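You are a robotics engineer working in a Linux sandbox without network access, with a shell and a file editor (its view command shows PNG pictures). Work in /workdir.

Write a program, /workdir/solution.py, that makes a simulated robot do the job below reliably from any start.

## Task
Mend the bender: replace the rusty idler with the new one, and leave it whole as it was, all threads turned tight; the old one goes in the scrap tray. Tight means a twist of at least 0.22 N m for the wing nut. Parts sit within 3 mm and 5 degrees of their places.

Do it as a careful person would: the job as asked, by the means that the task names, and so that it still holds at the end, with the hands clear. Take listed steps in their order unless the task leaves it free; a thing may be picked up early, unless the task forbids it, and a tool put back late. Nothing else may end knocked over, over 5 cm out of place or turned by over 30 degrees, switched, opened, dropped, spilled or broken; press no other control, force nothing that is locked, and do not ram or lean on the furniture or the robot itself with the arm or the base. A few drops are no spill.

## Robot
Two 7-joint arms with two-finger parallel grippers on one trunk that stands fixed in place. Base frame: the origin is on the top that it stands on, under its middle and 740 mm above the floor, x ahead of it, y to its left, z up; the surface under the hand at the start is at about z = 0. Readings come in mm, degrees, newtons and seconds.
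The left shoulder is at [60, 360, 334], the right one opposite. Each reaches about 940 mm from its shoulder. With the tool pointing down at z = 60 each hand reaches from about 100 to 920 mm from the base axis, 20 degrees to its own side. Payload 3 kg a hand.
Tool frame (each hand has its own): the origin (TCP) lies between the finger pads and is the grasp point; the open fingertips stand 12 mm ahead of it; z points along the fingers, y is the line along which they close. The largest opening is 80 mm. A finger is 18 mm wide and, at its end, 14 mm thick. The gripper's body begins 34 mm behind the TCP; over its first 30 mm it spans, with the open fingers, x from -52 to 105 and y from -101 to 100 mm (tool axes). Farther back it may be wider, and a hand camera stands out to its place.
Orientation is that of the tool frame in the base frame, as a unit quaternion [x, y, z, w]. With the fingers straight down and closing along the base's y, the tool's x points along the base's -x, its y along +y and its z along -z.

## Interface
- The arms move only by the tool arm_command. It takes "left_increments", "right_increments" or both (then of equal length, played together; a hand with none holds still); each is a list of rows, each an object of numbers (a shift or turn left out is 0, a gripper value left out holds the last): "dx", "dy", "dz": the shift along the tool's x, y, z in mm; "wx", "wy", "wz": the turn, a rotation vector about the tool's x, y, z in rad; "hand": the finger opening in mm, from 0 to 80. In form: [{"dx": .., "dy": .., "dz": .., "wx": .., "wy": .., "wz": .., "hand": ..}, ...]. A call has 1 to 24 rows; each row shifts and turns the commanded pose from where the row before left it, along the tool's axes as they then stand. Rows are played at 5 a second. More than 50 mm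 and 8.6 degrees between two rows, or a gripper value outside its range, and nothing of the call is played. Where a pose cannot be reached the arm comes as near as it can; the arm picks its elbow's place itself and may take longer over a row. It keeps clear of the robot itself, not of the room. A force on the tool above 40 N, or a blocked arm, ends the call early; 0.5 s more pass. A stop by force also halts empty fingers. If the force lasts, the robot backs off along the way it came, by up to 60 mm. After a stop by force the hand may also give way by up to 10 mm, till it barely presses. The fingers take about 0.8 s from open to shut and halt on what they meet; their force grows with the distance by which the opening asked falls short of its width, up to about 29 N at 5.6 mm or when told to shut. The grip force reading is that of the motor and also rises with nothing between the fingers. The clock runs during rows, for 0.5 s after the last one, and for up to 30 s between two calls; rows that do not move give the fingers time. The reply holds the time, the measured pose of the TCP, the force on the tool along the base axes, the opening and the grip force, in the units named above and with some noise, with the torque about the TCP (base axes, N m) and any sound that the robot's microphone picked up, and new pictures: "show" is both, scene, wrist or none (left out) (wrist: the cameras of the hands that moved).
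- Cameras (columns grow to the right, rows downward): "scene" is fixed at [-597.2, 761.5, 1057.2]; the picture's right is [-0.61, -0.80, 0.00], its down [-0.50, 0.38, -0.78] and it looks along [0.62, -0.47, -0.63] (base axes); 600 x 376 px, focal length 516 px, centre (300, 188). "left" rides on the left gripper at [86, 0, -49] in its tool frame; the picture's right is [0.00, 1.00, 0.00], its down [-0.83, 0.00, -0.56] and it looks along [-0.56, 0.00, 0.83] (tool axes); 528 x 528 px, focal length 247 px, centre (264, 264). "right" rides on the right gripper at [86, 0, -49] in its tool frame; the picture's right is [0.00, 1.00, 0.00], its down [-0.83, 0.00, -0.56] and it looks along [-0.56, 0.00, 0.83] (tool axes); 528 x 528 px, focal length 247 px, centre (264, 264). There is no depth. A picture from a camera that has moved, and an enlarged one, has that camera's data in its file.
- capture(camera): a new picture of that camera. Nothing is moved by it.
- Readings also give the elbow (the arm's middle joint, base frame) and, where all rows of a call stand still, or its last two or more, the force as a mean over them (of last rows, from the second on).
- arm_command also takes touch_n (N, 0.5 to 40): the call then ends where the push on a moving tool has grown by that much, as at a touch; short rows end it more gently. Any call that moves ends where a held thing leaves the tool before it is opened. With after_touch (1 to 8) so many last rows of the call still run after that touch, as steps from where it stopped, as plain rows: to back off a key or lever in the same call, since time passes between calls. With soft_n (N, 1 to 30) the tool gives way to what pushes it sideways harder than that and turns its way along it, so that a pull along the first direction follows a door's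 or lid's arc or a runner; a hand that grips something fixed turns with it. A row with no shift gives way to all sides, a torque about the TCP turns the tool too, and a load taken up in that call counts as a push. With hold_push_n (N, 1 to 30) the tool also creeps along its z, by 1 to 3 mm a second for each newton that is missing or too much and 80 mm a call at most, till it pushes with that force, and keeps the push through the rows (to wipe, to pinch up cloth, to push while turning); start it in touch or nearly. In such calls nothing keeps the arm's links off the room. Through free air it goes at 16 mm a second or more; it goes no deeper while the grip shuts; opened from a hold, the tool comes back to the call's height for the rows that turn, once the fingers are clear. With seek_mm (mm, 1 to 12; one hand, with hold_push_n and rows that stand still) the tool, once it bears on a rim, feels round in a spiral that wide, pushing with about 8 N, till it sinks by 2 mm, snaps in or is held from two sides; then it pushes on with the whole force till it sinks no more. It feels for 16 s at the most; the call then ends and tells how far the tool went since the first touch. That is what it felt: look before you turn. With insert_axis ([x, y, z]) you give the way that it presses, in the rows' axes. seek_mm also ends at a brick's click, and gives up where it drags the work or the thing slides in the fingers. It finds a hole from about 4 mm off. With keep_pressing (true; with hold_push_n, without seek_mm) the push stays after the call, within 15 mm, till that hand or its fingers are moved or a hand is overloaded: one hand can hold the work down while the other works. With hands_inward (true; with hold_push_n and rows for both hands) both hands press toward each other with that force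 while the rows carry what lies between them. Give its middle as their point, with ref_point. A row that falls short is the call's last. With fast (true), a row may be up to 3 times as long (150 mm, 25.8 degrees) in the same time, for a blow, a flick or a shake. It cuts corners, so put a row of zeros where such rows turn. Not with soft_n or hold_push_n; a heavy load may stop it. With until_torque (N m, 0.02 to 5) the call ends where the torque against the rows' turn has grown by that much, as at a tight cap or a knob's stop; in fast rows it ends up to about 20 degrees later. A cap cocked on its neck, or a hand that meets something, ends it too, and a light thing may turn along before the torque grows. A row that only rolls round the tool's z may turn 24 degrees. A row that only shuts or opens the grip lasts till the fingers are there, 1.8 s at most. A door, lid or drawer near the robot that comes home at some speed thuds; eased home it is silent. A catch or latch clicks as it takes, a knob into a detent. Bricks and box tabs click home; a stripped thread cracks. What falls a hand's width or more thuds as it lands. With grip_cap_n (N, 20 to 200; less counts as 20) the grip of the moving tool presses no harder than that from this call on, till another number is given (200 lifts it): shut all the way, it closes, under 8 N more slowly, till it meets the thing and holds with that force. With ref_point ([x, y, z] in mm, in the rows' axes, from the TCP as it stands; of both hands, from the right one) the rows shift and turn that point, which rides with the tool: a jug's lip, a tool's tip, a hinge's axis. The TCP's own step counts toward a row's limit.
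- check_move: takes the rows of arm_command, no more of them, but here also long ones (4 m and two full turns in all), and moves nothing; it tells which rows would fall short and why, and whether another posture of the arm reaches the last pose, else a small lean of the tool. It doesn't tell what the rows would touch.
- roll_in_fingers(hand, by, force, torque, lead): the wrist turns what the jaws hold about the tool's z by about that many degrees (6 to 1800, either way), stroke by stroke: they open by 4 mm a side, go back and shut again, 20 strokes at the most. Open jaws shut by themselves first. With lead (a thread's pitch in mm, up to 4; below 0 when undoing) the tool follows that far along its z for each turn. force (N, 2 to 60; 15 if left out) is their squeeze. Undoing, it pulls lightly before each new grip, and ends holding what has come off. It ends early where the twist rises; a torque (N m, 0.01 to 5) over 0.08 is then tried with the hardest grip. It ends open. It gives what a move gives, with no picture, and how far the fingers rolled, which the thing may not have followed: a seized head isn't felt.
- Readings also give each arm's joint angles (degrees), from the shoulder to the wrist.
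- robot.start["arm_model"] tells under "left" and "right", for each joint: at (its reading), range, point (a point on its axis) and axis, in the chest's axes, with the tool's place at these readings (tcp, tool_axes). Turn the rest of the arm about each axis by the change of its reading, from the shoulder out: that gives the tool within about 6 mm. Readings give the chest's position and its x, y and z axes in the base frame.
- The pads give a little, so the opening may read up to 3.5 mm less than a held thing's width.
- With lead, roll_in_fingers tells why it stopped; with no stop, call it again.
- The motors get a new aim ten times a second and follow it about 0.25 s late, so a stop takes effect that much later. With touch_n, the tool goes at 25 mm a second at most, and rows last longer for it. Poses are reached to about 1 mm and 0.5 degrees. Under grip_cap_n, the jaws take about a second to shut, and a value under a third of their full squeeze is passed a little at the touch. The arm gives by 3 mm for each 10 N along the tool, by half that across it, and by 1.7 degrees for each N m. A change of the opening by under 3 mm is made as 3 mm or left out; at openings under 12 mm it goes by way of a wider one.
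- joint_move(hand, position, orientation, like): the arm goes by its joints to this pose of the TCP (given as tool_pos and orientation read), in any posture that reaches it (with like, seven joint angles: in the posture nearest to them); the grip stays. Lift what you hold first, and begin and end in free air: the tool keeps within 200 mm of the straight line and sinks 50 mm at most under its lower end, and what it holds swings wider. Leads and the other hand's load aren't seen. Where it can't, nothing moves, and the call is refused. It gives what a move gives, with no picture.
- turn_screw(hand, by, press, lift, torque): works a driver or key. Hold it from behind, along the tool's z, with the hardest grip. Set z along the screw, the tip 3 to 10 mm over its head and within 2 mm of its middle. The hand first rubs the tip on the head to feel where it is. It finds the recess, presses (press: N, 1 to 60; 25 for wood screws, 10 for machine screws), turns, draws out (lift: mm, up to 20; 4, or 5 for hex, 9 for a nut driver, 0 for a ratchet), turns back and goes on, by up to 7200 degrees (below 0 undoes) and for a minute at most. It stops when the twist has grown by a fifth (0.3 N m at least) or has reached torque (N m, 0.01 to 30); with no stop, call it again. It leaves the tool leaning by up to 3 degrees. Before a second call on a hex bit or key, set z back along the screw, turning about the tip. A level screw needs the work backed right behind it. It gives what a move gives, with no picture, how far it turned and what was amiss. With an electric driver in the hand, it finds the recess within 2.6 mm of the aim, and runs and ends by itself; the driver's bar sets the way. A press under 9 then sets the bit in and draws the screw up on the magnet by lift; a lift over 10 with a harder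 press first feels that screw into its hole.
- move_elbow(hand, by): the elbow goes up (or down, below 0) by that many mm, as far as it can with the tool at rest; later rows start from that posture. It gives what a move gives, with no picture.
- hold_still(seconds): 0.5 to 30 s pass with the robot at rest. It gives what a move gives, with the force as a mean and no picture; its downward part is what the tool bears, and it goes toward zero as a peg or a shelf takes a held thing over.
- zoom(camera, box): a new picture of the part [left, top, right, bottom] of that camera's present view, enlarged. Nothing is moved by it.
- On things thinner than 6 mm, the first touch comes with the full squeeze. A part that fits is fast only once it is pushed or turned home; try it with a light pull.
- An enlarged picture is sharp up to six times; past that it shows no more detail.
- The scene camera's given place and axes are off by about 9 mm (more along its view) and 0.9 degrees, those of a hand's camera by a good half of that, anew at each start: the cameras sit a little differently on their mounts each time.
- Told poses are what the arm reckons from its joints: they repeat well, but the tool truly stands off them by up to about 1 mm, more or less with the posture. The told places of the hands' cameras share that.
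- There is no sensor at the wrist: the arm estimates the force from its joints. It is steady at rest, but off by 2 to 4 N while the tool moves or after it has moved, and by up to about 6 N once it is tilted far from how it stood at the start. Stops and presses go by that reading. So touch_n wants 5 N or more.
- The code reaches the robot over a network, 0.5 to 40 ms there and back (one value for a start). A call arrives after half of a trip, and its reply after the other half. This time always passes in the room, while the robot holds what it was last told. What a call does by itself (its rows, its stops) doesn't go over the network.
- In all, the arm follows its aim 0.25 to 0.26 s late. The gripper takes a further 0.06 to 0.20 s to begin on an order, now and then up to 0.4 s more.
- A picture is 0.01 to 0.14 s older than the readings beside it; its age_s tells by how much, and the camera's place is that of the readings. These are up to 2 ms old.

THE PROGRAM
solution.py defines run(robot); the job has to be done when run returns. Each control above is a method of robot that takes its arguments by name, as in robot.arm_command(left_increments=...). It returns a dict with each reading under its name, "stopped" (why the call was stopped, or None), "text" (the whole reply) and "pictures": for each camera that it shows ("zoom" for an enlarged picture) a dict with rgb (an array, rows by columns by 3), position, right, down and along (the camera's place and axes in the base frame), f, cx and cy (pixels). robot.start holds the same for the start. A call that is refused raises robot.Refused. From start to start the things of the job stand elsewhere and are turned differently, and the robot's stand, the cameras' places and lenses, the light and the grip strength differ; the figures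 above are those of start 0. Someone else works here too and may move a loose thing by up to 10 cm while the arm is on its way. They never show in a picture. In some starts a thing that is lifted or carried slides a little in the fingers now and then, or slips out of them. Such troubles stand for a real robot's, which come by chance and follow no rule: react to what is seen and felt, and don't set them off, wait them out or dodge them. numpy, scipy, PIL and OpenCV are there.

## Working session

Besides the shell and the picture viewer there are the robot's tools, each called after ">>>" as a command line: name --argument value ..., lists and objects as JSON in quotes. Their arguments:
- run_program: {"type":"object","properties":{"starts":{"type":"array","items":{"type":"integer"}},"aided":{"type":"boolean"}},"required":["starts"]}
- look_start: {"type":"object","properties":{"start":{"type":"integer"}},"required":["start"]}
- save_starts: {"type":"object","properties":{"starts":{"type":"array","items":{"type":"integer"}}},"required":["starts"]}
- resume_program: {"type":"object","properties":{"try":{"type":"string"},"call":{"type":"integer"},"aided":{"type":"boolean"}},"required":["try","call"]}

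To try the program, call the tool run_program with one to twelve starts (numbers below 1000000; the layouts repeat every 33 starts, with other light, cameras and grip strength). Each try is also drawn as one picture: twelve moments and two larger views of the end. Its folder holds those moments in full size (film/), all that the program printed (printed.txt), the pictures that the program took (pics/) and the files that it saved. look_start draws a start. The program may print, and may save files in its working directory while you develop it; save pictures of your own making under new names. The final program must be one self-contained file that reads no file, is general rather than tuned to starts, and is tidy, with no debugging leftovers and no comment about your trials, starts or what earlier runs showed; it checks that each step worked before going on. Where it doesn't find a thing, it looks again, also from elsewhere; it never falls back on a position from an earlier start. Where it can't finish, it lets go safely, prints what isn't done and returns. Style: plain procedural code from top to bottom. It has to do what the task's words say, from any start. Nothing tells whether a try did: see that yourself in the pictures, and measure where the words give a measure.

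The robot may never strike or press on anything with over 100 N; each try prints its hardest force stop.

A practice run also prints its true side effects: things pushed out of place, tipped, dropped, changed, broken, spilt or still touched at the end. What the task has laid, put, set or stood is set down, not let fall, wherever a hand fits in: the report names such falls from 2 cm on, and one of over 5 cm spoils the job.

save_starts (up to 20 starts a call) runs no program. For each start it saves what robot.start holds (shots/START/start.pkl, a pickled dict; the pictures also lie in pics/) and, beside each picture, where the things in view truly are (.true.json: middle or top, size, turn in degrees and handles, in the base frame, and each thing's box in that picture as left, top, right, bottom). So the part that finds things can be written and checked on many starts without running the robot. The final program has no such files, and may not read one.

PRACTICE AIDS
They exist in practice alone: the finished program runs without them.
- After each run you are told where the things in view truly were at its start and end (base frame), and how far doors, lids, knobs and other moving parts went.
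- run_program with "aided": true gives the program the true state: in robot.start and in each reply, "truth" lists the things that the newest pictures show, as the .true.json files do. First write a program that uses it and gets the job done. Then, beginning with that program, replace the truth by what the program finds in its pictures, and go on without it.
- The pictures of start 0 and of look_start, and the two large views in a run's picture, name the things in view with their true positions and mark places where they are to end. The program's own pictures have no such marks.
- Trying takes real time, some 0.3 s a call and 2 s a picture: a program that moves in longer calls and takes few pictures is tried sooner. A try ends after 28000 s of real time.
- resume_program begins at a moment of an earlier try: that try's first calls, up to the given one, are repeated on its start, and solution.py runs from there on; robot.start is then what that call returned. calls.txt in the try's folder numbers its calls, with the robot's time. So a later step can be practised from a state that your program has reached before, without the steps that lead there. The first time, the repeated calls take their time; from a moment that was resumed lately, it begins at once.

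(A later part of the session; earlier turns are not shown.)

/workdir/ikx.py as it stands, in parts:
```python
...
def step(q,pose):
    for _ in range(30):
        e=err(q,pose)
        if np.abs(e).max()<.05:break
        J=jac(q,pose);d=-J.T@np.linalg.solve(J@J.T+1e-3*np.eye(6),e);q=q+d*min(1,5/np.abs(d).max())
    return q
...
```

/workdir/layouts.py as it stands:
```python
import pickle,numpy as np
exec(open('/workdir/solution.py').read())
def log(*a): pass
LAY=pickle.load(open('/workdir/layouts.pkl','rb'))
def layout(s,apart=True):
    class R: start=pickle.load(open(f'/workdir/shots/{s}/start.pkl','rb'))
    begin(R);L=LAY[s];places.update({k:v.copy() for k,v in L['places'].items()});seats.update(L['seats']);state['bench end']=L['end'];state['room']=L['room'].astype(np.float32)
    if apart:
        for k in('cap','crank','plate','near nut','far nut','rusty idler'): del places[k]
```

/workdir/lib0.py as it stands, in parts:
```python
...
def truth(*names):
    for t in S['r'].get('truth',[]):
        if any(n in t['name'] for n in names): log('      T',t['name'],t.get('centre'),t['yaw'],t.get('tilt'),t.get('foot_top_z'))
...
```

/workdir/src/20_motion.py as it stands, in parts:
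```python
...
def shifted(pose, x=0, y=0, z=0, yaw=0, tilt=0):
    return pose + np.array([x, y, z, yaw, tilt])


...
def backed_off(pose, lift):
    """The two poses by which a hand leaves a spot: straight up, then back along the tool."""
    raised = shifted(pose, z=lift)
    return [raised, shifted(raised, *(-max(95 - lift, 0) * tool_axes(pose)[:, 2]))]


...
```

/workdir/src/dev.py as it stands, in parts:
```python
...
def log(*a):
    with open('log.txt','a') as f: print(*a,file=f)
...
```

```bash
cd /workdir && cat > show.sh <<'E'
#!/bin/bash
# show.sh run pattern B A max
grep -v "  chk \|posture unsafe" /workdir/runs/$1/log.txt | grep -B${3:-4} -A${4:-4} -m${5:-6} -E "${2:-SETBACK}" | sed -E 's/np.float64//g; s/  +/ /g; s/\[ /[/g' | cut -c1-${W:-175}
E
chmod +x show.sh; ./show.sh 041_start73 SETBACK 4 9 5; echo; ./show.sh 041_start89 SETBACK 4 8 1; echo;  ./show.sh 041_start83 SETBACK 4 9 4
```

```text
slide new idler gap -1.0 779 [107. 109. 30. 255.1 10.8] F -1.3 -3.2 3.2 Tz 0.12 w 40.0 [39, 31, 35, 139, -78, 16, -112] 
== done 6 fit the new idler cpu 0.6 t 781.9
grip right [315.6 -14.9 17. 180. 0. ] (0, 0)
look plate [315.6 -14.9 0. 90. 0. ] [0.8 0.4 0. -0.6 0. ] 0.70
SETBACK the fingers did not close on the plate
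 793 [315.4 -14.5 17.5 180.2 0.1] F -1.9 -2.6 0.0 Tz 0.15 w 0.0 [16, 27, 28, 145, -48, 17, -91] 
locate leaflet [402.2 339.4 0. -4.2 0. ] 0.75
locate tray [161.3 -168.1 0. 0.1 0. ] 0.57
search plate None None 0.00
 on seat [0. -12. 0. -0.3 0. ] 0.01
search plate [315.6 -14.9 0. 90. 0. ] [379.9 -18.6 0. 88. 0. ] 0.65
grip right [379.9 -18.6 17. 178. 10. ] (0, 0)
look plate [379.9 -18.6 0. 88. 0. ] [1.1 -0.7 0. 0. 0. ] 0.70
took plate 846 [380.6 -19.3 17.3 177.9 9.8] F -1.5 -2.3 0.7 Tz 0.16 w 26.6 [9, 31, 31, 138, -72, 22, -73] 
 lifted 850 [381. -19.6 83.1 178. 9.9] F -1.3 -0.9 -5.4 Tz 0.17 w 26.6 [1, 19, 41, 143, -55, 24, -88] 
SETBACK the plate slipped out of the fingers
 851 [375.4 -18.8 111.8 178. 9.9] F -1.8 -1.3 0.4 Tz 0.08 w 0.0 [-4, 13, 48, 146, -44, 25, -95] STOP in row 1 (right hand): the held thing left the tool; the commanded pose 
locate leaflet [402.2 339. 0. -4.5 0. ] 0.76
locate tray [161.6 -168.5 0. 0.5 0. ] 0.56
search plate None None 0.00
 on seat [-12. -12. 0. -5.9 0. ] 0.00
search plate [375.4 -18.8 0. 88. 0. ] [377.4 -14.5 0. 87.1 0. ] 0.64
untwist 896 [399.6 123.9 314.1 99.9 0. ] F -1.0 -3.2 0.8 Tz 0.05 w 80.0 [-57, -27, 103, 109, 28, 67, -64] 
posture 898 [365.1 124.8 355.4 97. -0.2] F -1.1 -1.6 0.3 Tz 0.09 w 80.0 [-58, -7, 113, 110, 7, 67, -44] 
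posture 902 [399.6 124.3 313.7 100.2 -0.1] F -1.9 -1.3 1.1 Tz 0.04 w 80.0 [50, 8, 5, 110, -1, 62, -45] 
--
slide plate gap 12.3 992 [133.7 147.6 76.3 90.8 10. ] F 2.1 -0.1 1.3 Tz 0.19 w 26.2 [66, 24, 16, 127, -13, 41, 0] 
 wiggled 1001 [133.7 148. 76. 90.2 9.8] F 2.6 1.5 0.9 Tz 0.06 w 26.2 [66, 24, 16, 127, -12, 41, 1] 
slide plate gap 12.0 1003 [133.9 147.7 76. 90.5 10.1] F 4.4 0.7 0.0 Tz 0.21 w 26.2 [65, 24, 16, 127, -12, 41, 0] 
 seek 1020 [137.9 151.7 75.1 89.9 10.9] F -3.8 -4.7 2.4 Tz 0.16 w 26.2 [64, 25, 17, 125, -12, 42, 0] ['the right tool went since the first touch: [4.2, 4.2, -0.8]']
SETBACK the plate does not go onto its seat
 1020 [137.9 151.7 75.1 89.9 10.9] F -3.8 -4.7 2.4 Tz 0.16 w 26.2 [64, 25, 17, 125, -12, 42, 0] ['the right tool went since the first touch: [4.2, 4.2, -0.8]']
 lifted 1023 [137.8 151.2 140. 90. 10.8] F 0.2 0.1 -5.8 Tz -0.06 w 26.2 [63, 17, 19, 125, -9, 50, -2] 
set plate gap -3.7 1034 [345.1 -15.5 13.3 180.1 10.2] F 0.2 1.1 -1.2 Tz 0.11 w 26.2 [50, 25, -5, 144, -51, 7, -84] 
locate leaflet [401.9 337.2 0. -4.6 0. ] 0.84
locate tray [161.4 -168.7 0. 0.3 0. ] 0.57
grip right [345.1 -15.5 17. 180. 0. ] (0, 0)
look plate [345.1 -15.5 0. 90. 0. ] [-0.6 -0.6 0. -10.3 0. ] 0.67
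took plate 1075 [345.3 -15.1 17.5 169.7 0.3] F -3.3 -2.7 0.3 Tz 0.05 w 26.6 [31, 25, 15, 144, -28, 14, -98] 
 lifted 1079 [345.3 -15.1 82.2 169.7 0.2] F -1.0 -0.9 -4.5 Tz 0.16 w 26.6 [22, 14, 26, 147, -16, 22, -107] 
--
grip right [270.1 45.4 12. 161.2 32. ] (0, 0)
look far nut [270.1 45.4 0. 146.2 0. ] [-1.4 0.2 0. -0.3 0. ] 0.78
took far nut 1106 [270.2 45.3 12.1 161.6 31.6] F -1.2 -1.5 1.9 Tz 0.18 w 16.0 [39, 31, 29, 135, -79, 47, -26] 
 lifted 1109 [270.5 46.2 31.9 161.7 31.5] F -0.8 -0.8 1.8 Tz -0.03 w 16.0 [38, 28, 30, 136, -75, 47, -29] 
SETBACK the far nut slipped out of the fingers
 1113 [200.9 122.9 147.1 84.8 32. ] F -3.9 -0.1 0.3 Tz 0.26 w 0.0 [44, 30, 34, 109, -19, 80, 4] STOP in row 12 (right hand): the held thing left the tool; the commanded pose [
locate leaflet [401.5 336.7 0. -4.6 0. ] 0.83
locate tray [161.7 -168.5 0. 0.1 0. ] 0.57
search far nut None None 0.00
 on seat [5.2 -4.4 0. 4.1 0. ] 0.07
search far nut [200.9 122.9 0. 146.2 0. ] [205. 112. 0. 263.7 0. ] 0.46
untwist 1174 [400.8 123.3 313.2 99.7 -0.3] F -0.8 -0.9 0.4 Tz -0.1 w 79.7 [21, 10, 36, 110, -6, 62, -41] 
posture 1175 [408.8 111.4 325.6 102.1 0.2] F -2.4 0.3 0.3 Tz 0.12 w 79.7 [20, 8, 36, 110, -5, 64, -45] 
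posture 1177 [398.8 124.9 314.2 99.8 0.1] F -2.4 -0.6 1.0 Tz 0.02 w 79.7 [52, 8, 3, 110, 0, 62, -45] 
SETBACK no grip reaches the far nut
 1182 [331.2 -400.2 330.2 -0.2 0.1] F -1.7 -0.8 -0.7 Tz -0.05 w 79.7 [9, -55, -15, 162, -13, 73, 4] 
locate leaflet [402.5 337.6 0. -4.6 0. ] 0.83
locate tray [161.2 -167.9 0. 0.3 0. ] 0.55
SETBACK no grip reaches the far nut
 1200 [330.1 -399.7 328.8 -0.1 0.2] F -1.0 -0.6 0.9 Tz 0.06 w 79.7 [11, -56, -17, 162, -14, 73, 6] 
locate leaflet [402.5 337.2 0. -4.6 0. ] 0.83
locate tray [162. -168.5 0. 0.7 0. ] 0.54
SETBACK no grip reaches the far nut
 1218 [330.9 -400.1 329.7 -0.3 -0.2] F -1.0 0.2 1.8 Tz 0.1 w 79.7 [13, -56, -18, 162, -16, 74, 7] 

set far nut gap -0.3 498 [390.3 -344.6 11.7 47.6 -0. ] F -0.6 1.0 4.1 Tz 0.13 w 15.2 [-34, 21, 21, 158, -69, 8, 7] 
== done 3 undo the far wing nut cpu 2.0 t 500.9
grip right [185.9 -0.1 64. 89.8 0. ] (0, 0)
took plate 512 [185.8 0. 64.5 89.5 -0.1] F 1.5 0.3 0.8 Tz 0.13 w 26.6 [-28, -33, 112, 153, 68, 33, -66] 
SETBACK the plate slipped out of the fingers
 515 [186.1 0.7 98.3 89.5 -0.4] F 0.4 -0.3 -4.7 Tz 0.07 w 5.5 [-17, -30, 99, 155, 60, 36, -61] STOP in row 4 (right hand): the held thing left the tool; the commanded pose 
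posture 523 [464.2 713.1 402.5 50.1 -0.1] F 2.2 1.5 -0.3 Tz -0.16 w 79.9 [63, 15, -110, 112, 14, 74, -2] 
locate leaflet [459.5 292.9 0. 16.2 0. ] 0.86
locate tray [211.9 -318.8 0. -0.1 0. ] 0.45
search plate None None 0.00
 on seat [-0.1 -1. 0. -0.2 0. ] 0.22
search plate [186.1 0.7 0. -0.2 0. ] [214.7 -16. 12. -0.1 0. ] 0.36
untwist 558 [399.4 124.5 314.1 99.7 0.1] F 0.5 -0.1 -0.3 Tz 0.16 w 79.9 [-5, 17, 65, 110, -18, 64, -33] 

 grasp 20 304 [169.8 -92.2 72.3 42.6 15.9] F -0.8 -0.2 -1.2 Tz 0.08 w 15.9 [34, -1, 33, 165, 14, 30, 11] 
stroke 100 60.8 307 [169.7 -92.2 73. 143. 16.2] F 6.6 -0.5 -0.3 Tz -0.05 w 15.9 [34, -3, 35, 169, -39, 22, -36] 
 pull 2.9 308 [169.2 -92.5 75.9 142.9 15.8] F 1.3 1.4 0.4 Tz -0.2 w 15.9 [36, -4, 34, 170, -35, 22, -40] 
 lifted 310 [168.7 -92. 95.6 142.9 15.9] F -0.3 -0.1 -0.8 Tz -0.16 w 15.9 [41, -10, 32, 171, -23, 25, -48] 
SETBACK the near nut slipped out of the fingers
 316 [404.9 -327.8 104.1 47.7 16.2] F -1.1 1.3 -0.2 Tz 0.05 w 0.0 [23, 0, -15, 157, -17, 38, -25] STOP in row 15 (right hand): the held thing left the tool; the commanded pose
posture 324 [463.7 713.3 402.1 49.9 0. ] F 0.5 2.0 0.4 Tz 0.11 w 80.1 [63, 15, -110, 112, 14, 74, -2] 
locate leaflet [454.3 218.2 0. -15.6 0. ] 0.45
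locate tray [212.2 -319. 0. -0.1 0. ] 0.46
search near nut None None 0.00
 on seat [-6.9 6.4 0. -19.8 0. ] 0.01
search near nut [404.9 -327.8 0. 2323.1 0. ] [383.9 -287.2 0. 53.4 0. ] 0.55
grip right [383.9 -287.2 12. 38.4 0. ] (0, 0)
look near nut [383.9 -287.2 0. 53.4 0. ] [0.1 -0.7 0. 0. 0. ] 0.66
--
posture 567 [399.3 124.4 313.6 100.2 -0.2] F 0.3 0.6 1.6 Tz 0.2 w 52.5 [52, 8, 3, 110, 0, 62, -45] 
grip right [185.8 -0.2 64. 89.9 0. ] (0, 0)
took plate 577 [185.4 -0.5 64.2 90.2 -0.4] F 1.1 0.9 1.2 Tz -0.14 w 26.7 [58, 9, 11, 159, -8, 12, -14] 
 lifted 581 [184.4 -0.2 128.7 90.2 -0.5] F -0.3 0.2 -6.7 Tz -0.09 w 26.7 [57, -5, 15, 160, 4, 24, -22] 
SETBACK the plate slipped out of the fingers
 583 [329.1 -135.3 117. 90.2 -0.2] F -0.6 1.4 0.9 Tz 0.03 w 0.0 [46, -7, -6, 165, -2, 21, -49] STOP in row 7 (right hand): the held thing left the tool; the commanded pose ['h
posture 591 [464.1 712.9 402.3 49.9 0. ] F 1.2 -1.3 -0.2 Tz 0.07 w 80.1 [64, 14, -111, 112, 14, 74, -2] 
locate leaflet [461.1 241.5 0. -15.6 0. ] 0.60
locate tray [211.6 -319.1 0. 0.1 0. ] 0.45
search plate None None 0.00
 on seat [-7.9 -4.4 0. 0.1 0. ] 0.04
search plate [329.1 -135.3 0. -0.1 0. ] [289.2 -97.2 0. 359.5 0. ] 0.64
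grip right [289.2 -97.2 17. 89.5 0. ] (0, 0)
look plate [289.2 -97.2 0. 359.5 0. ] [0.5 -0.8 0. 0.1 0. ] 0.78
--
grip right [155.7 -42.1 31. 94.2 0. ] (0, 0)
took rusty idler 663 [155.8 -41.8 31.6 94.1 -0.1] F 0.3 0.0 0.1 Tz 0.1 w 39.9 [66, 12, 3, 165, -16, 2, -9] 
 lifted 666 [155.1 -41.5 86.1 94.1 -0.1] F 1.4 0.5 -3.2 Tz -0.15 w 39.6 [57, -2, 17, 168, 3, 14, -23] 
set rusty idler gap 12.5 675 [420.5 -150.2 27.5 39. 0.2] F -1.4 0.6 3.6 Tz 0.0 w 39.6 [31, 19, -1, 151, 0, 10, -9] 
SETBACK something lies under the rusty idler
 675 [420.5 -150.2 27.5 39. 0.2] F -1.4 0.6 3.6 Tz 0.0 w 39.6 [31, 19, -1, 151, 0, 10, -9] 
 lifted 678 [420.1 -150.3 82.2 39. 0.2] F 0.3 0.4 -4.2 Tz -0.11 w 39.6 [30, 9, 0, 153, 1, 19, -9] 
set rusty idler gap 12.3 686 [420.3 -149.7 27.3 38.9 -0.2] F -2.6 0.1 3.1 Tz -0.01 w 39.6 [30, 19, 1, 151, 0, 10, -9] 
posture 696 [464.3 712.9 402.1 49.9 0. ] F 0.2 -1.1 0.5 Tz 0.04 w 80.1 [63, 14, -110, 112, 14, 74, -2] 
locate leaflet [460.5 242. 0. -15.4 0. ] 0.60
locate tray [212.6 -318.9 0. 0. 0. ] 0.46
search rusty idler None None 0.00
 on seat [-12. -12. 0. 0. 0.] 0.00
search rusty idler [420.8 -149.7 0. -0.1 0. ] [420.9 -150.4 0. 0. 0. ] 0.58
```

View /workdir/runs/041_start89/film.png

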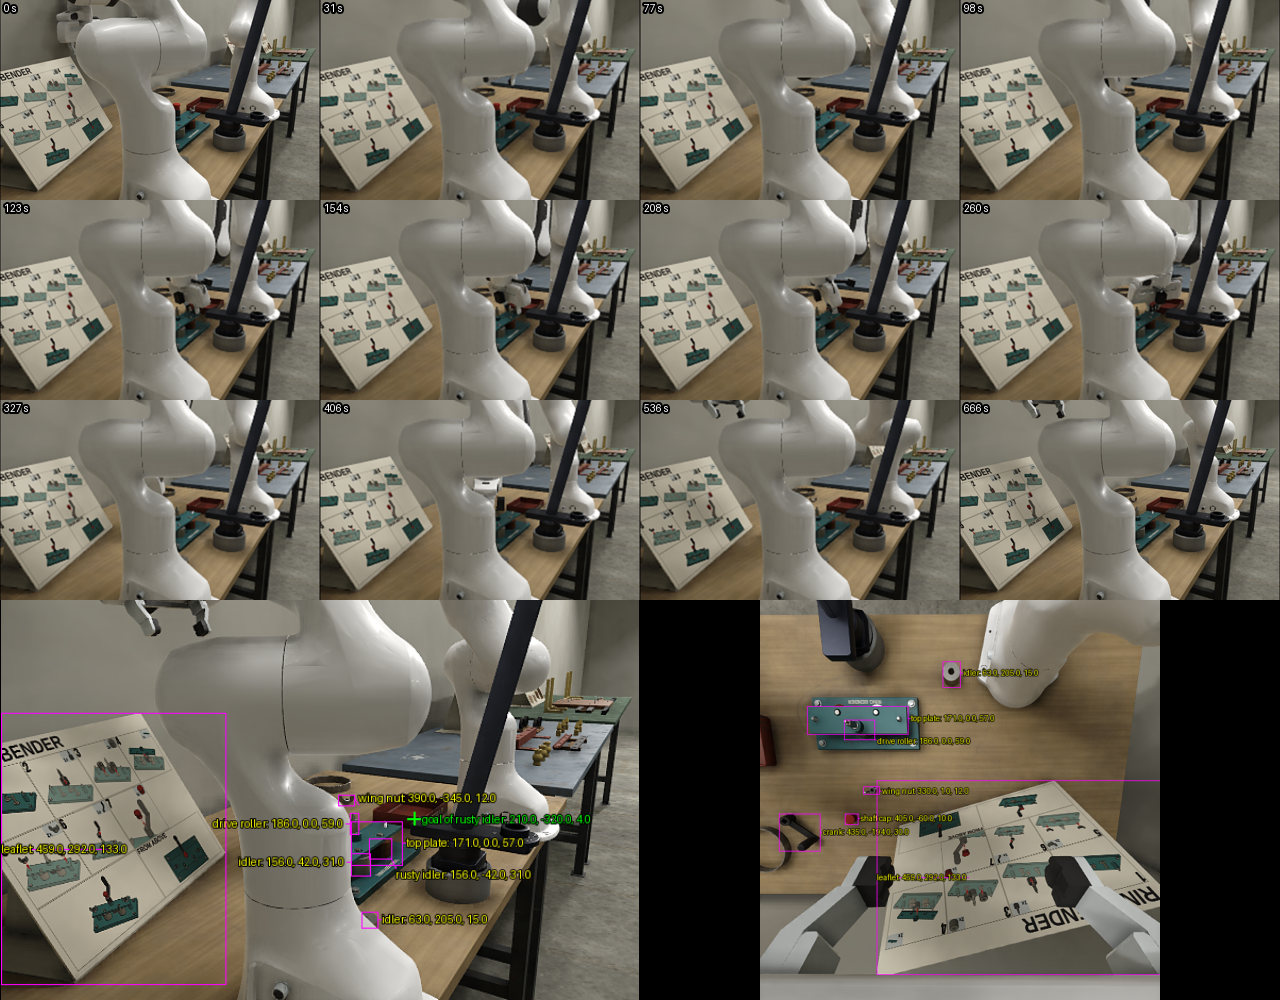

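```bash
cd /workdir && cat > /tmp/sim.py <<'E'
__name__='x'
exec(open('ikx.py').read())
def go(q,a,b,n=20):
    for p in np.linspace(a,b,n+1)[1:]: q=step(q,p)
    return q
P=lambda yaw:np.array([120,242,65,yaw,32.])
for q0 in([63,33,18,118,48,28,65],[58,34,23,119,43,27,68],[53,35,28,119,38,26,71],[47,38,34,119,30,22,76],[40,41,40,121,19,20,84]):
    q=step(np.array(q0,float),P(-30));print('from',q)
    for y0,y1 in((-30,-60),(-60,-80),(-80,-90),(-90,-96),(-96,-30)):
        q=go(q,P(y0),P(y1));print('   ',y1,q)
E
python3 /tmp/sim.py
```

```text
from [ 63.  34.  18. 118.  48.  28.  65.]
    -60 [ 63.  34.  25. 121.  72.   6.  71.]
    -80 [ 69.  36.  23. 113. 113.  -5.  50.]
    -90 [ 84.  35.   7. 110. 129.  -5.  49.]
    -96 [ 92.  36.  -1. 108. 136.  -5.  50.]
    -30 [ 61.  34.  20. 118.  46.  27.  66.]
from [ 58.  34.  23. 119.  43.  26.  67.]
    -60 [ 57.  35.  31. 122.  65.   3.  75.]
    -80 [ 44.  48.  51. 120.  72. -23.  77.]
    -90 [ 44.  52.  55. 119.  68. -33.  88.]
    -96 [ 45.  54.  55. 118.  68. -38.  93.]
    -30 [ 60.  34.  21. 118.  45.  27.  66.]
from [ 53.  36.  28. 119.  38.  24.  71.]
    -60 [ 53.  37.  35. 124.  58.   1.  80.]
    -80 [ 48.  44.  46. 122.  66. -20.  86.]
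    -90 [ 48.  48.  49. 121.  66. -29.  94.]
    -96 [ 49.  49.  50. 120.  67. -34.  98.]
    -30 [ 54.  35.  27. 119.  40.  25.  70.]
from [ 47.  38.  34. 120.  30.  22.  76.]
    -60 [ 48.  38.  39. 126.  47.  -2.  89.]
    -80 [ 51.  41.  42. 125.  56. -17.  98.]
    -90 [ 54.  43.  42. 123.  61. -24. 104.]
    -96 [ 56.  44.  42. 122.  64. -28. 107.]
    -30 [ 47.  38.  34. 120.  30.  22.  76.]
from [ 40.  41.  40. 121.  19.  20.  84.]
    -60 [ 45.  39.  41. 127.  33.  -3. 100.]
    -80 [ 53.  39.  38. 128.  44. -16. 112.]
    -90 [ 59.  39.  35. 126.  52. -21. 116.]
    -96 [ 63.  39.  32. 124.  57. -23. 119.]
    -30 [ 40.  41.  41. 121.  18.  20.  84.]
```

```bash
cd /workdir && cat > /tmp/sim.py <<'E'
__name__='x'
exec(open('ikx.py').read())
def go(q,a,b,n=20):
    for p in np.linspace(a,b,n+1)[1:]: q=step(q,p)
    return q
P=lambda yaw:np.array([120,242,65,yaw,32.])
for y in(-30,-60):
    q=step(np.array([46,38,35,119,30,22,76.]),P(-30));q=go(q,P(-30),P(y))
    r,h=backed_off(P(y),20);print(y,q)
    q=go(go(q,P(y),r),r,h);print(h,q)
    for top in(shifted(h,z=100),shifted(h,z=200),np.array([250,120,330,y,32]),np.array([250,120,330,y,0]),np.array([400,125,314,100,0])):
        print('   ',top,go(q,h,top,40))
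E
python3 /tmp/sim.py; grep -h "^posture\|^untwist" runs/041_start69/log.txt | cut -c1-150 | head
```

```text
-30 [ 46.  38.  34. 120.  30.  22.  76.]
[154. 222. 149. -30.  32.] [ 39.  25.  37. 124.  32.  33.  76.]
    [154. 222. 249. -30.  32.] [ 37.  12.  39. 122.  34.  45.  81.]
    [154. 222. 349. -30.  32.] [ 35.   4.  39. 116.  34.  58.  86.]
    [250 120 330 -30  32] [ 24.  -5.  33. 126.  39.  66.  69.]
    [250 120 330 -30   0] [ 38.  -6.  30. 124.   4.  61.  96.]
    [400 125 314 100   0] [ 20.  10.  37. 110.  -7.  62. -40.]
-60 [ 48.  38.  39. 126.  46.  -2.  89.]
[140. 208. 149. -60.  32.] [ 41.  20.  43. 134.  50.   9.  91.]
    [140. 208. 249. -60.  32.] [ 40.   4.  41. 134.  46.  24. 101.]
    [140. 208. 349. -60.  32.] [ 38.  -8.  39. 129.  43.  40. 109.]
    [250 120 330 -60  32] [ 27. -15.  34. 136.  49.  49.  90.]
    [250 120 330 -60   0] [ 42.  -6.  26. 124.   3.  61. 126.]
    [400 125 314 100   0] [ 20.  10.  37. 110.  -7.  62. -40.]
posture 9 [469.1 718.1 391.4  50.1   0. ] F 0.3 1.1 2.2 Tz -0.2 w 79.9 [58, 14, -105, 112, 14, 72, -2]  
posture unsafe [  58.9   14.8 -106.2  111.7   14.9   73.1   -2.1] [63.06009516588674, 12.0, -109.06009516588674, 112.0, 11.896737167636172, 72.3410681
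untwist 52 [399.7 125.5 313.8 100.   -0.1] F -0.6 1.0 -2.2 Tz 0.27 w 79.9 [-8, 20, 70, 109, -21, 65, -31]  
posture 53 [411.6  95.7 350.4 102.8  -0.3] F -0.1 0.0 -1.3 Tz 0.12 w 79.9 [-10, 8, 65, 110, -8, 66, -45]  
posture 56 [398.8 125.  314.2 100.   -0. ] F -0.6 -2.7 -2.3 Tz 0.04 w 79.9 [53, 8, 2, 110, 0, 62, -45]  
untwist 722 [400.2 123.9 314.4 100.    0.2] F -0.4 -0.9 -1.0 Tz 0.15 w 59.8 [-59, -23, 107, 109, 24, 66, -61]  
posture 723 [366.5 125.8 352.8  97.    0.2] F 0.3 0.4 -2.4 Tz 0.1 w 59.8 [-58, -9, 112, 110, 8, 67, -45]  
posture 727 [399.4 124.7 314.3  99.8  -0.2] F -0.8 0.6 -0.8 Tz 0.32 w 59.8 [52, 8, 3, 110, 0, 62, -45]  
posture 732 [391.8 738.1 451.8  44.8  -0.1] F 2.2 1.2 0.8 Tz -0.11 w 79.9 [-21, -12, -25, 112, -5, 79, 0]  
posture unsafe [-18.1  -3.7 -22.4 112.2  -1.6  71.4   9.9] [63.06009516588674, 12.0, -109.06009516588674, 112.0, 11.896737167636172, 72.34106816840553
```

```bash
cd /workdir
python3 - <<'E'
import json
last={}
for l in open('/workdir/runs/041_start83/truth.jsonl'):
    d=json.loads(l)
    for t in d['truth'] or []:
        if t['name'] in('crank','shaft cap','rolled hoop','top plate'):
            k=t['name'];c=[round(v) for v in t['centre']]
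            if k!='rolled hoop' and (k not in last or max(abs(a-b) for a,b in zip(last[k],c))>3): print(round(d['time']),d['tag'],k,c,t['yaw'],'believed',[round(v) for v in d['places'].get({'shaft cap':'cap','top plate':'plate'}.get(k,k),[])]);last[k]=c
E
./show.sh 041_start83 "set |look" 0 0 40 | grep -v '^--' | cut -c1-90
```

```text
12  top plate [172, 0, 57] -90.0 believed []
12  crank [225, 0, 100] 0.0 believed []
12  shaft cap [187, 0, 102] -90.0 believed []
327 near nut crank [524, -165, 30] 1.0 believed [481, -165, 0, 0, 0]
327 near nut shaft cap [405, -226, 10] -174.0 believed [406, -225, 0, 0, 0]
595 plate top plate [276, -97, 10] -90.0 believed [329, -135, 0, 0, 0]
699 rusty idler top plate [331, -119, 10] -90.0 believed [346, -120, 0, 0, 0]
861 far nut top plate [172, 1, 57] -89.0 believed [186, 0, 47, 0, 0]
1325 cap crank [225, 1, 100] 1.0 believed [186, 0, 67, 0, 0]
1352 cap shaft cap [187, 0, 102] -127.0 believed [186, 0, 92, 0, 0]
set cap gap -0.7 74 [405.5 -224.7 6.3 30.7 -0.1] F -1.3 -0.2 2.5 Tz -0.06 w 24.6 [16, 21, 
set crank gap -0.2 101 [482. -165.1 11.5 0.3 7.7] F 0.7 0.2 2.9 Tz 0.15 w 26.1 [8, 28, 14,
look near nut [383.9 -287.2 0. 53.4 0. ] [0.1 -0.7 0. 0. 0. ] 0.66
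set near nut gap -0.2 385 [405.1 -344.5 11.8 47.4 -0.2] F 0.2 1.6 5.1 Tz -0.05 w 15.9 [15,
set far nut gap 2.5 554 [389.7 -450.2 14.5 30. 0.3] F -0.9 1.2 4.9 Tz 0.24 w 15.3 [-123, -
look plate [289.2 -97.2 0. 359.5 0. ] [0.5 -0.8 0. 0.1 0. ] 0.78
set plate gap -0.4 648 [345.9 -120.2 16.6 90.2 -0.1] F 0.9 2.3 0.3 Tz -0.07 w 26.7 [43, 18
set rusty idler gap 12.5 675 [420.5 -150.2 27.5 39. 0.2] F -1.4 0.6 3.6 Tz 0.0 w 39.6 [31,
set rusty idler gap 12.3 686 [420.3 -149.7 27.3 38.9 -0.2] F -2.6 0.1 3.1 Tz -0.01 w 39.6 
look rusty idler [420.9 -150.4 0. 0. 0. ] [-0.2 -0.1 0. 0. 0. ] 0.91
set rusty idler gap -0.1 748 [213.2 -298.3 18.9 48.8 32.2] F -0.7 -0.3 3.2 Tz 0.18 w 39.9 
look new idler [101.9 222.4 0. 0. 0. ] [0.1 -0.4 0. 0. 0. ] 0.78
set new idler gap 0.1 791 [419.9 -149.7 15.1 33.2 -15. ] F -0.9 -0.5 0.5 Tz 0.01 w 39.9 [1
look new idler [419.9 -149.7 0. 0. 0. ] [-0.4 -1.1 0. 0. 0. ] 0.57
look plate [345.9 -120.2 0. 0. 0. ] [-0.7 -0.2 0. 0.2 0. ] 0.77
look far nut [389.7 -450.2 0. 27.1 0. ] [-0.9 -1. 0. -1.6 0. ] 0.66
look near nut [405.1 -344.5 0. 62.5 0. ] [-0.2 -0.9 0. -0.9 0. ] 0.71
look crank [480.6 -165.1 0. 0. 0. ] [0. -0.6 0. 1.1 0. ] 0.53
look cap [405.5 -224.7 0. 0. 0. ] [-1.6 -2.6 0. 0. 0. ] 0.49
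```

```bash
cd /workdir && ./show.sh 041_start91 "done 9" 0 22 1 | cut -c1-130; for s in 68 69 77 83 91; do echo "## $s"; grep -E "slide|seek|nut on|STOP|twist 0.[3-9]" runs/041_start$s/log.txt | sed -E 's/ +/ /g' | cut -c1-70 | tr '\n' ';'; echo; done; python3 - <<'E'
import json
last=None
for l in open('/workdir/runs/041_start91/truth.jsonl'):
    d=json.loads(l)
    for t in d['truth'] or []:
        if t['name']=='drive roller' and t['yaw']!=last: print(round(d['time']),d['tag'],t['yaw']);last=t['yaw']
E
grep -i -E "mov|went|joint|turn" runs/041_start91/*.txt | grep -v "^runs/041_start91/log\|calls.txt" | head -5 | cut -c1-300; ls runs/041_start91
```

```text
== done 9 tighten the near wing nut cpu 0.6 t 1386.9
grip right [406. 44.7 11.7 0. 8. ] (0, 0)
look crank [404.6 44.7 0. 0. 0. ] [0.1 -0.6 0. 0.7 0. ] 0.68
took crank 1401 [406. 43.7 11.5 -0. 8.1] F -1.1 -1.8 0.4 Tz 0.18 w 25.8 [45, 33, 4, 124, 9, 28, 40] 
 lifted 1404 [406. 43.5 56.6 -0. 7.8] F 0.5 0.1 -1.3 Tz -0.03 w 25.8 [45, 26, 3, 126, 8, 33, 41] 
slide crank gap 21.3 1412 [135.6 150.5 98.3 0. -0.2] F -1.5 -2.9 3.2 Tz 0.07 w 25.8 [68, 18, 13, 134, -9, 28, 88] 
 wiggled 1415 [135.3 149.8 96.9 6.8 -0.3] F -1.6 -3.9 -1.4 Tz 0.01 w 25.8 [67, 18, 14, 134, -10, 29, 82] 
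slide crank gap -0.1 1418 [135.5 150.3 76.9 6.8 -0.5] F -2.4 -6.2 4.3 Tz 0.12 w 25.8 [68, 21, 13, 134, -11, 26, 83] 
== done 10 fit the crank cpu 0.3 t 1422.1
grip right [359.7 -75.4 7. 88.5 0. ] (0, 0)
look cap [359.7 -75.4 0. 0. 0. ] [-1. -1.9 0. 0. 0. ] 0.49
took cap 1432 [359.6 -75.2 7. 88.9 0.1] F -0.3 0.2 -0.2 Tz 0.14 w 24.3 [41, 23, 1, 150, -4, 7, -42] 
 lifted 1435 [359.4 -75.1 32.8 88.9 0.1] F 2.0 -1.8 0.6 Tz -0.09 w 24.3 [41, 18, 2, 152, -3, 11, -43] 
slide cap gap 1.2 1444 [136.5 150.7 100.2 126.8 -0.2] F -1.5 0.3 3.4 Tz 0.13 w 24.3 [61, 18, 19, 134, -12, 29, -37] 
 press 1444 [136.1 150.8 100.1 126.9 -0.3] F -0.5 -2.4 6.3 Tz 0.15 w 24.3 [61, 18, 19, 134, -12, 29, -37] 
 press 1445 [136.3 151. 100.1 126.4 -0.3] F -2.3 -4.0 11.8 Tz 0.1 w 24.3 [61, 18, 19, 134, -12, 29, -37] 
 press 1446 [136.3 151. 100. 126.4 -0.3] F -3.1 -6.3 16.8 Tz 0.11 w 24.3 [61, 18, 19, 134, -12, 29, -37] 
 press 1447 [135.7 150.8 99.4 126.6 -0.4] F -3.4 -8.1 20.9 Tz 0.11 w 24.3 [61, 18, 19, 134, -12, 28, -36] ['heard: snap']
== done 11 press on the cap cpu 0.3 t 1451.0
## 68
slide new idler gap 13.3 611 [156.3 56.2 44.3 97.9 -0.1] F -2.8 -10.0 ; seek 631 [156.5 58.2 29.5 97.9 -0.6] F 0.8 -0.3 4.0 Tz -0.04 w 39.7 [;slide new idler gap -1.5 633 [156.7 57.7 29.5 97.9 -0.6] F -0.9 1.2 1.;slide plate gap -0.4 663 [186.8 100.1 63.6 89.8 -0.2] F -1.7 0.2 0.1 T;nut on gap -0.7 700 [170.6 192. 72.3 185.8 0.2] F 1.1 -6.3 6.6 Tz 0.07;stroke -62 54.1 852 [169.9 191.5 65.9 78.2 -0.2] F -1.6 -0.2 1.2 Tz 0.;stroke -15 53.0 894 [170.7 191.2 65. 125.7 0. ] F -2.3 1.1 0.0 Tz 0.12; twist 0.33 False;stroke -31 52.9 902 [170.7 191.7 65.1 156.7 0.2] F -1.6 -0.9 1.9 Tz 0.; twist 0.57 True;nut on gap -1.3 930 [171. 8.3 71.7 200.2 0.1] F 1.1 -0.9 4.7 Tz 0.03 w;stroke -93 53.0 1086 [170.1 7.4 65.7 109. 0.3] F 0.4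 -0.8 1.4 Tz -0.29; twist 0.53 False;slide crank gap 0.5 1125 [187.6 100.4 77.5 0.3 -0. ] F -1.6 1.1 4.5 Tz;slide cap gap 1.0 1152 [187.4 101.2 100. 119.7 -0.2] F -2.3 0.1 6.6 Tz;
## 69
slide new idler gap 36.9 785 [105.9 107.8 67.9 99.8 0.2] F -0.9 -5.0 0; seek 789 [106. 107.4 31.5 99.8 -3.1] F -0.5 -1.3 -3.9 Tz 0.18 w 40.1 ;slide new idler gap 0.4 791 [106.3 107.6 31.4 99.7 -3.2] F -0.8 -0.2 -;slide plate gap 0.0 820 [136.1 151.5 64. 89.7 0.1] F 0.0 -2.6 -0.5 Tz ;nut on gap -0.4 845 [119.4 242.4 72.6 -30.7 31.9] F -1.7 -3.2 2.4 Tz 0; 1103 [121.4 243.6 65.5 -86.4 32.1] F -1.8 -0.3 -0.6 Tz 0.26 w 51.7 [4;stroke -51 52.9 1188 [120. 242.3 65.7 -80.2 31.8] F -0.5 0.9 0.4 Tz 0.; twist 0.44 True;nut on gap 1.2 1221 [120. 59.7 74.2 262.7 0.1] F -1.4 -0.1 1.9 Tz 0.27; turned 1222 [120. 58.9 73.3 245.8 -0.2] F 0.8 0.8 -1.9 Tz 0.27 w 15.6;nut on gap -0.5 1228 [120.1 58.7 72.5 262.8 0. ] F -0.3 -1.9 2.7 Tz 0.; seek 1232 [120.1 58.7 72.4 262.2 0.5] F 0.2 0.5 -0.1 Tz 0.28 w 15.6 [;stroke -67 55.4 1351 [119.5 58.4 67. 153.7 -0.1] F -0.4 -0.2 -0.9 Tz -;stroke -27 55.3 1357 [120.4 58.6 67.6 227.4 -0. ] F -0.6 0.2 -1.7 Tz 0;stroke -41 52.9 1430 [120.3 58.1 65.3 180. 0.2] F 0.2 1.6 -1.0 Tz -0.0;stroke -10 53.0 1437 [120.1 58.7 64.7 255.5 -0.2] F 0.3 0.4 -0.2 Tz 0.;stroke -35 52.9 1445 [120.4 58.5 65.2 227.2 0.2] F 0.0 -1.3 -0.4 Tz 0.; twist 0.48 True;slide crank gap 0.3 1479 [135. 150.8 77.3 -1.1 0.2] F -4.4 -1.1 2.5 Tz;slide cap gap 1.0 1505 [135.2 151.1 100. 126.6 0.1] F 0.4 0.7 3.4 Tz 0;
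## 77
slide new idler gap 36.4 628 [156.4 58.1 67.4 98. 0.2] F -0.3 -6.4 3.8; seek 632 [156.2 57. 30.8 98.1 -3.8] F -1.9 1.2 -3.5 Tz 0.08 w 39.7 [8;slide new idler gap -0.3 634 [156.2 57. 30.7 98.1 -3.8] F -2.9 -2.0 1.;slide plate gap -0.2 662 [186.5 100.7 63.8 90.2 -0. ] F -3.3 -0.6 -0.4;nut on gap 0.5 688 [169.6 192.1 73.5 183.8 -0.1] F -0.6 -0.3 0.6 Tz 0.;stroke -28 53.0 874 [169.5 193.2 64.8 113.2 -0.2] F -0.6 1.0 0.4 Tz -0;stroke -35 52.9 883 [169.9 192.2 65.3 151. -0. ] F -2.1 2.1 -2.0 Tz 0.; twist 0.68 True;nut on gap -0.3 910 [170.7 8.3 72.7 200. 0.1] F 0.1 -3.5 3.9 Tz 0.16 w;stroke -82 53.0 1062 [170.4 7.7 65.2 120.7 0.1] F -2.2 -0.4 -2.1 Tz -0;stroke -39 52.9 1071 [170.3 8. 65.1 163.1 0. ] F -2.8 1.8 -2.7 Tz -0.1; twist 0.63 True;slide crank gap 0.6 1100 [186.1 100.5 77.6 -0.1 -0.2] F -3.0 -0.5 0.1 ;slide cap gap 1.3 1131 [186.1 101. 100.3 120. 0.1] F -1.7 -0.1 1.6 Tz ;
## 83
 316 [ 404.9 -327.8 104.1 47.7 16.2] F -1.1 1.3 -0.2 Tz 0.05 w 0.0 [23; 583 [ 329.1 -135.3 117. 90.2 -0.2] F -0.6 1.4 0.9 Tz 0.03 w 0.0 [46, ;slide new idler gap 0.0 819 [156. -42.1 31. 94. -0.2] F -1.6 -4.2 10.5;slide plate gap -1.0 849 [185.9 -0.5 63. 89.5 -0.5] F -1.0 -7.2 2.7 Tz;nut on gap 0.1 882 [169.7 91.9 73.1 203.1 0.1] F -0.7 -0.6 4.1 Tz 0.18; twist 0.30 True;stroke -81 53.0 1040 [169.7 92.2 64.6 124.1 -0. ] F 1.9 0.4 0.4 Tz -0.; twist 0.41 False;nut on gap 0.3 1072 [170.1 -92.4 73.3 140.6 16.1] F -0.1 0.3 5.6 Tz 0.;stroke -27 53.0 1277 [169.7 -92.2 64.8 64.6 16. ] F -0.6 0.4 -0.2 Tz -;stroke -26 52.9 1286 [170. -92. 65. 117. 16.1] F -0.1 -0.2 -0.6 Tz 0.0; twist 0.55 True;slide crank gap 0.7 1318 [185.6 0.1 77.7 0.1 -0.1] F -5.6 -1.8 5.6 Tz ;slide cap gap 3.9 1341 [187.1 -0.1 102.9 115.7 -0.1] F -0.1 -1.3 5.7 T;
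## 91
slide new idler gap -0.1 777 [105.9 107.1 30.9 93.3 -0.5] F 0.8 -10.5 ;slide plate gap -0.4 806 [135.9 149.4 63.6 89.7 0.2] F -0.5 -0.3 -0.4 ;nut on gap -0.6 839 [119.8 242. 72.4 -30.7 31.9] F 0.2 -1.7 2.4 Tz 0.1;stroke -53 52.9 1147 [119.9 241.8 65.2 -82.1 31.8] F -0.1 -1.3 0.9 Tz ; twist 0.57 True;nut on gap -0.3 1178 [119.6 57.8 72.7 262.8 0.1] F 0.4 -1.1 4.4 Tz 0.1;stroke -30 53.0 1374 [119.4 58. 64.9 190.9 0.1] F 0.6 -2.1 -0.7 Tz -0.; twist 0.34 False;stroke -33 52.9 1383 [120.1 58.3 65. 232.4 -0.1] F 0.8 0.0 -1.1 Tz -0.; twist 0.61 True;slide crank gap 21.3 1412 [135.6 150.5 98.3 0. -0.2] F -1.5 -2.9 3.2 T;slide crank gap -0.1 1418 [135.5 150.3 76.9 6.8 -0.5] F -2.4 -6.2 4.3 ;slide cap gap 1.2 1444 [136.5 150.7 100.2 126.8 -0.2] F -1.5 0.3 3.4 T;
10  -90.0
1427 cap -82.0
1457 cap -83.0
calls.txt
film
film.png
log.txt
pics
printed.txt
solution.py
state_00.pkl
state_01.pkl
state_02.pkl
state_03.pkl
state_04.pkl
state_05.pkl
state_06.pkl
state_07.pkl
state_08.pkl
state_09.pkl
state_10.pkl
state_11.pkl
state_12.pkl
truth.jsonl
```

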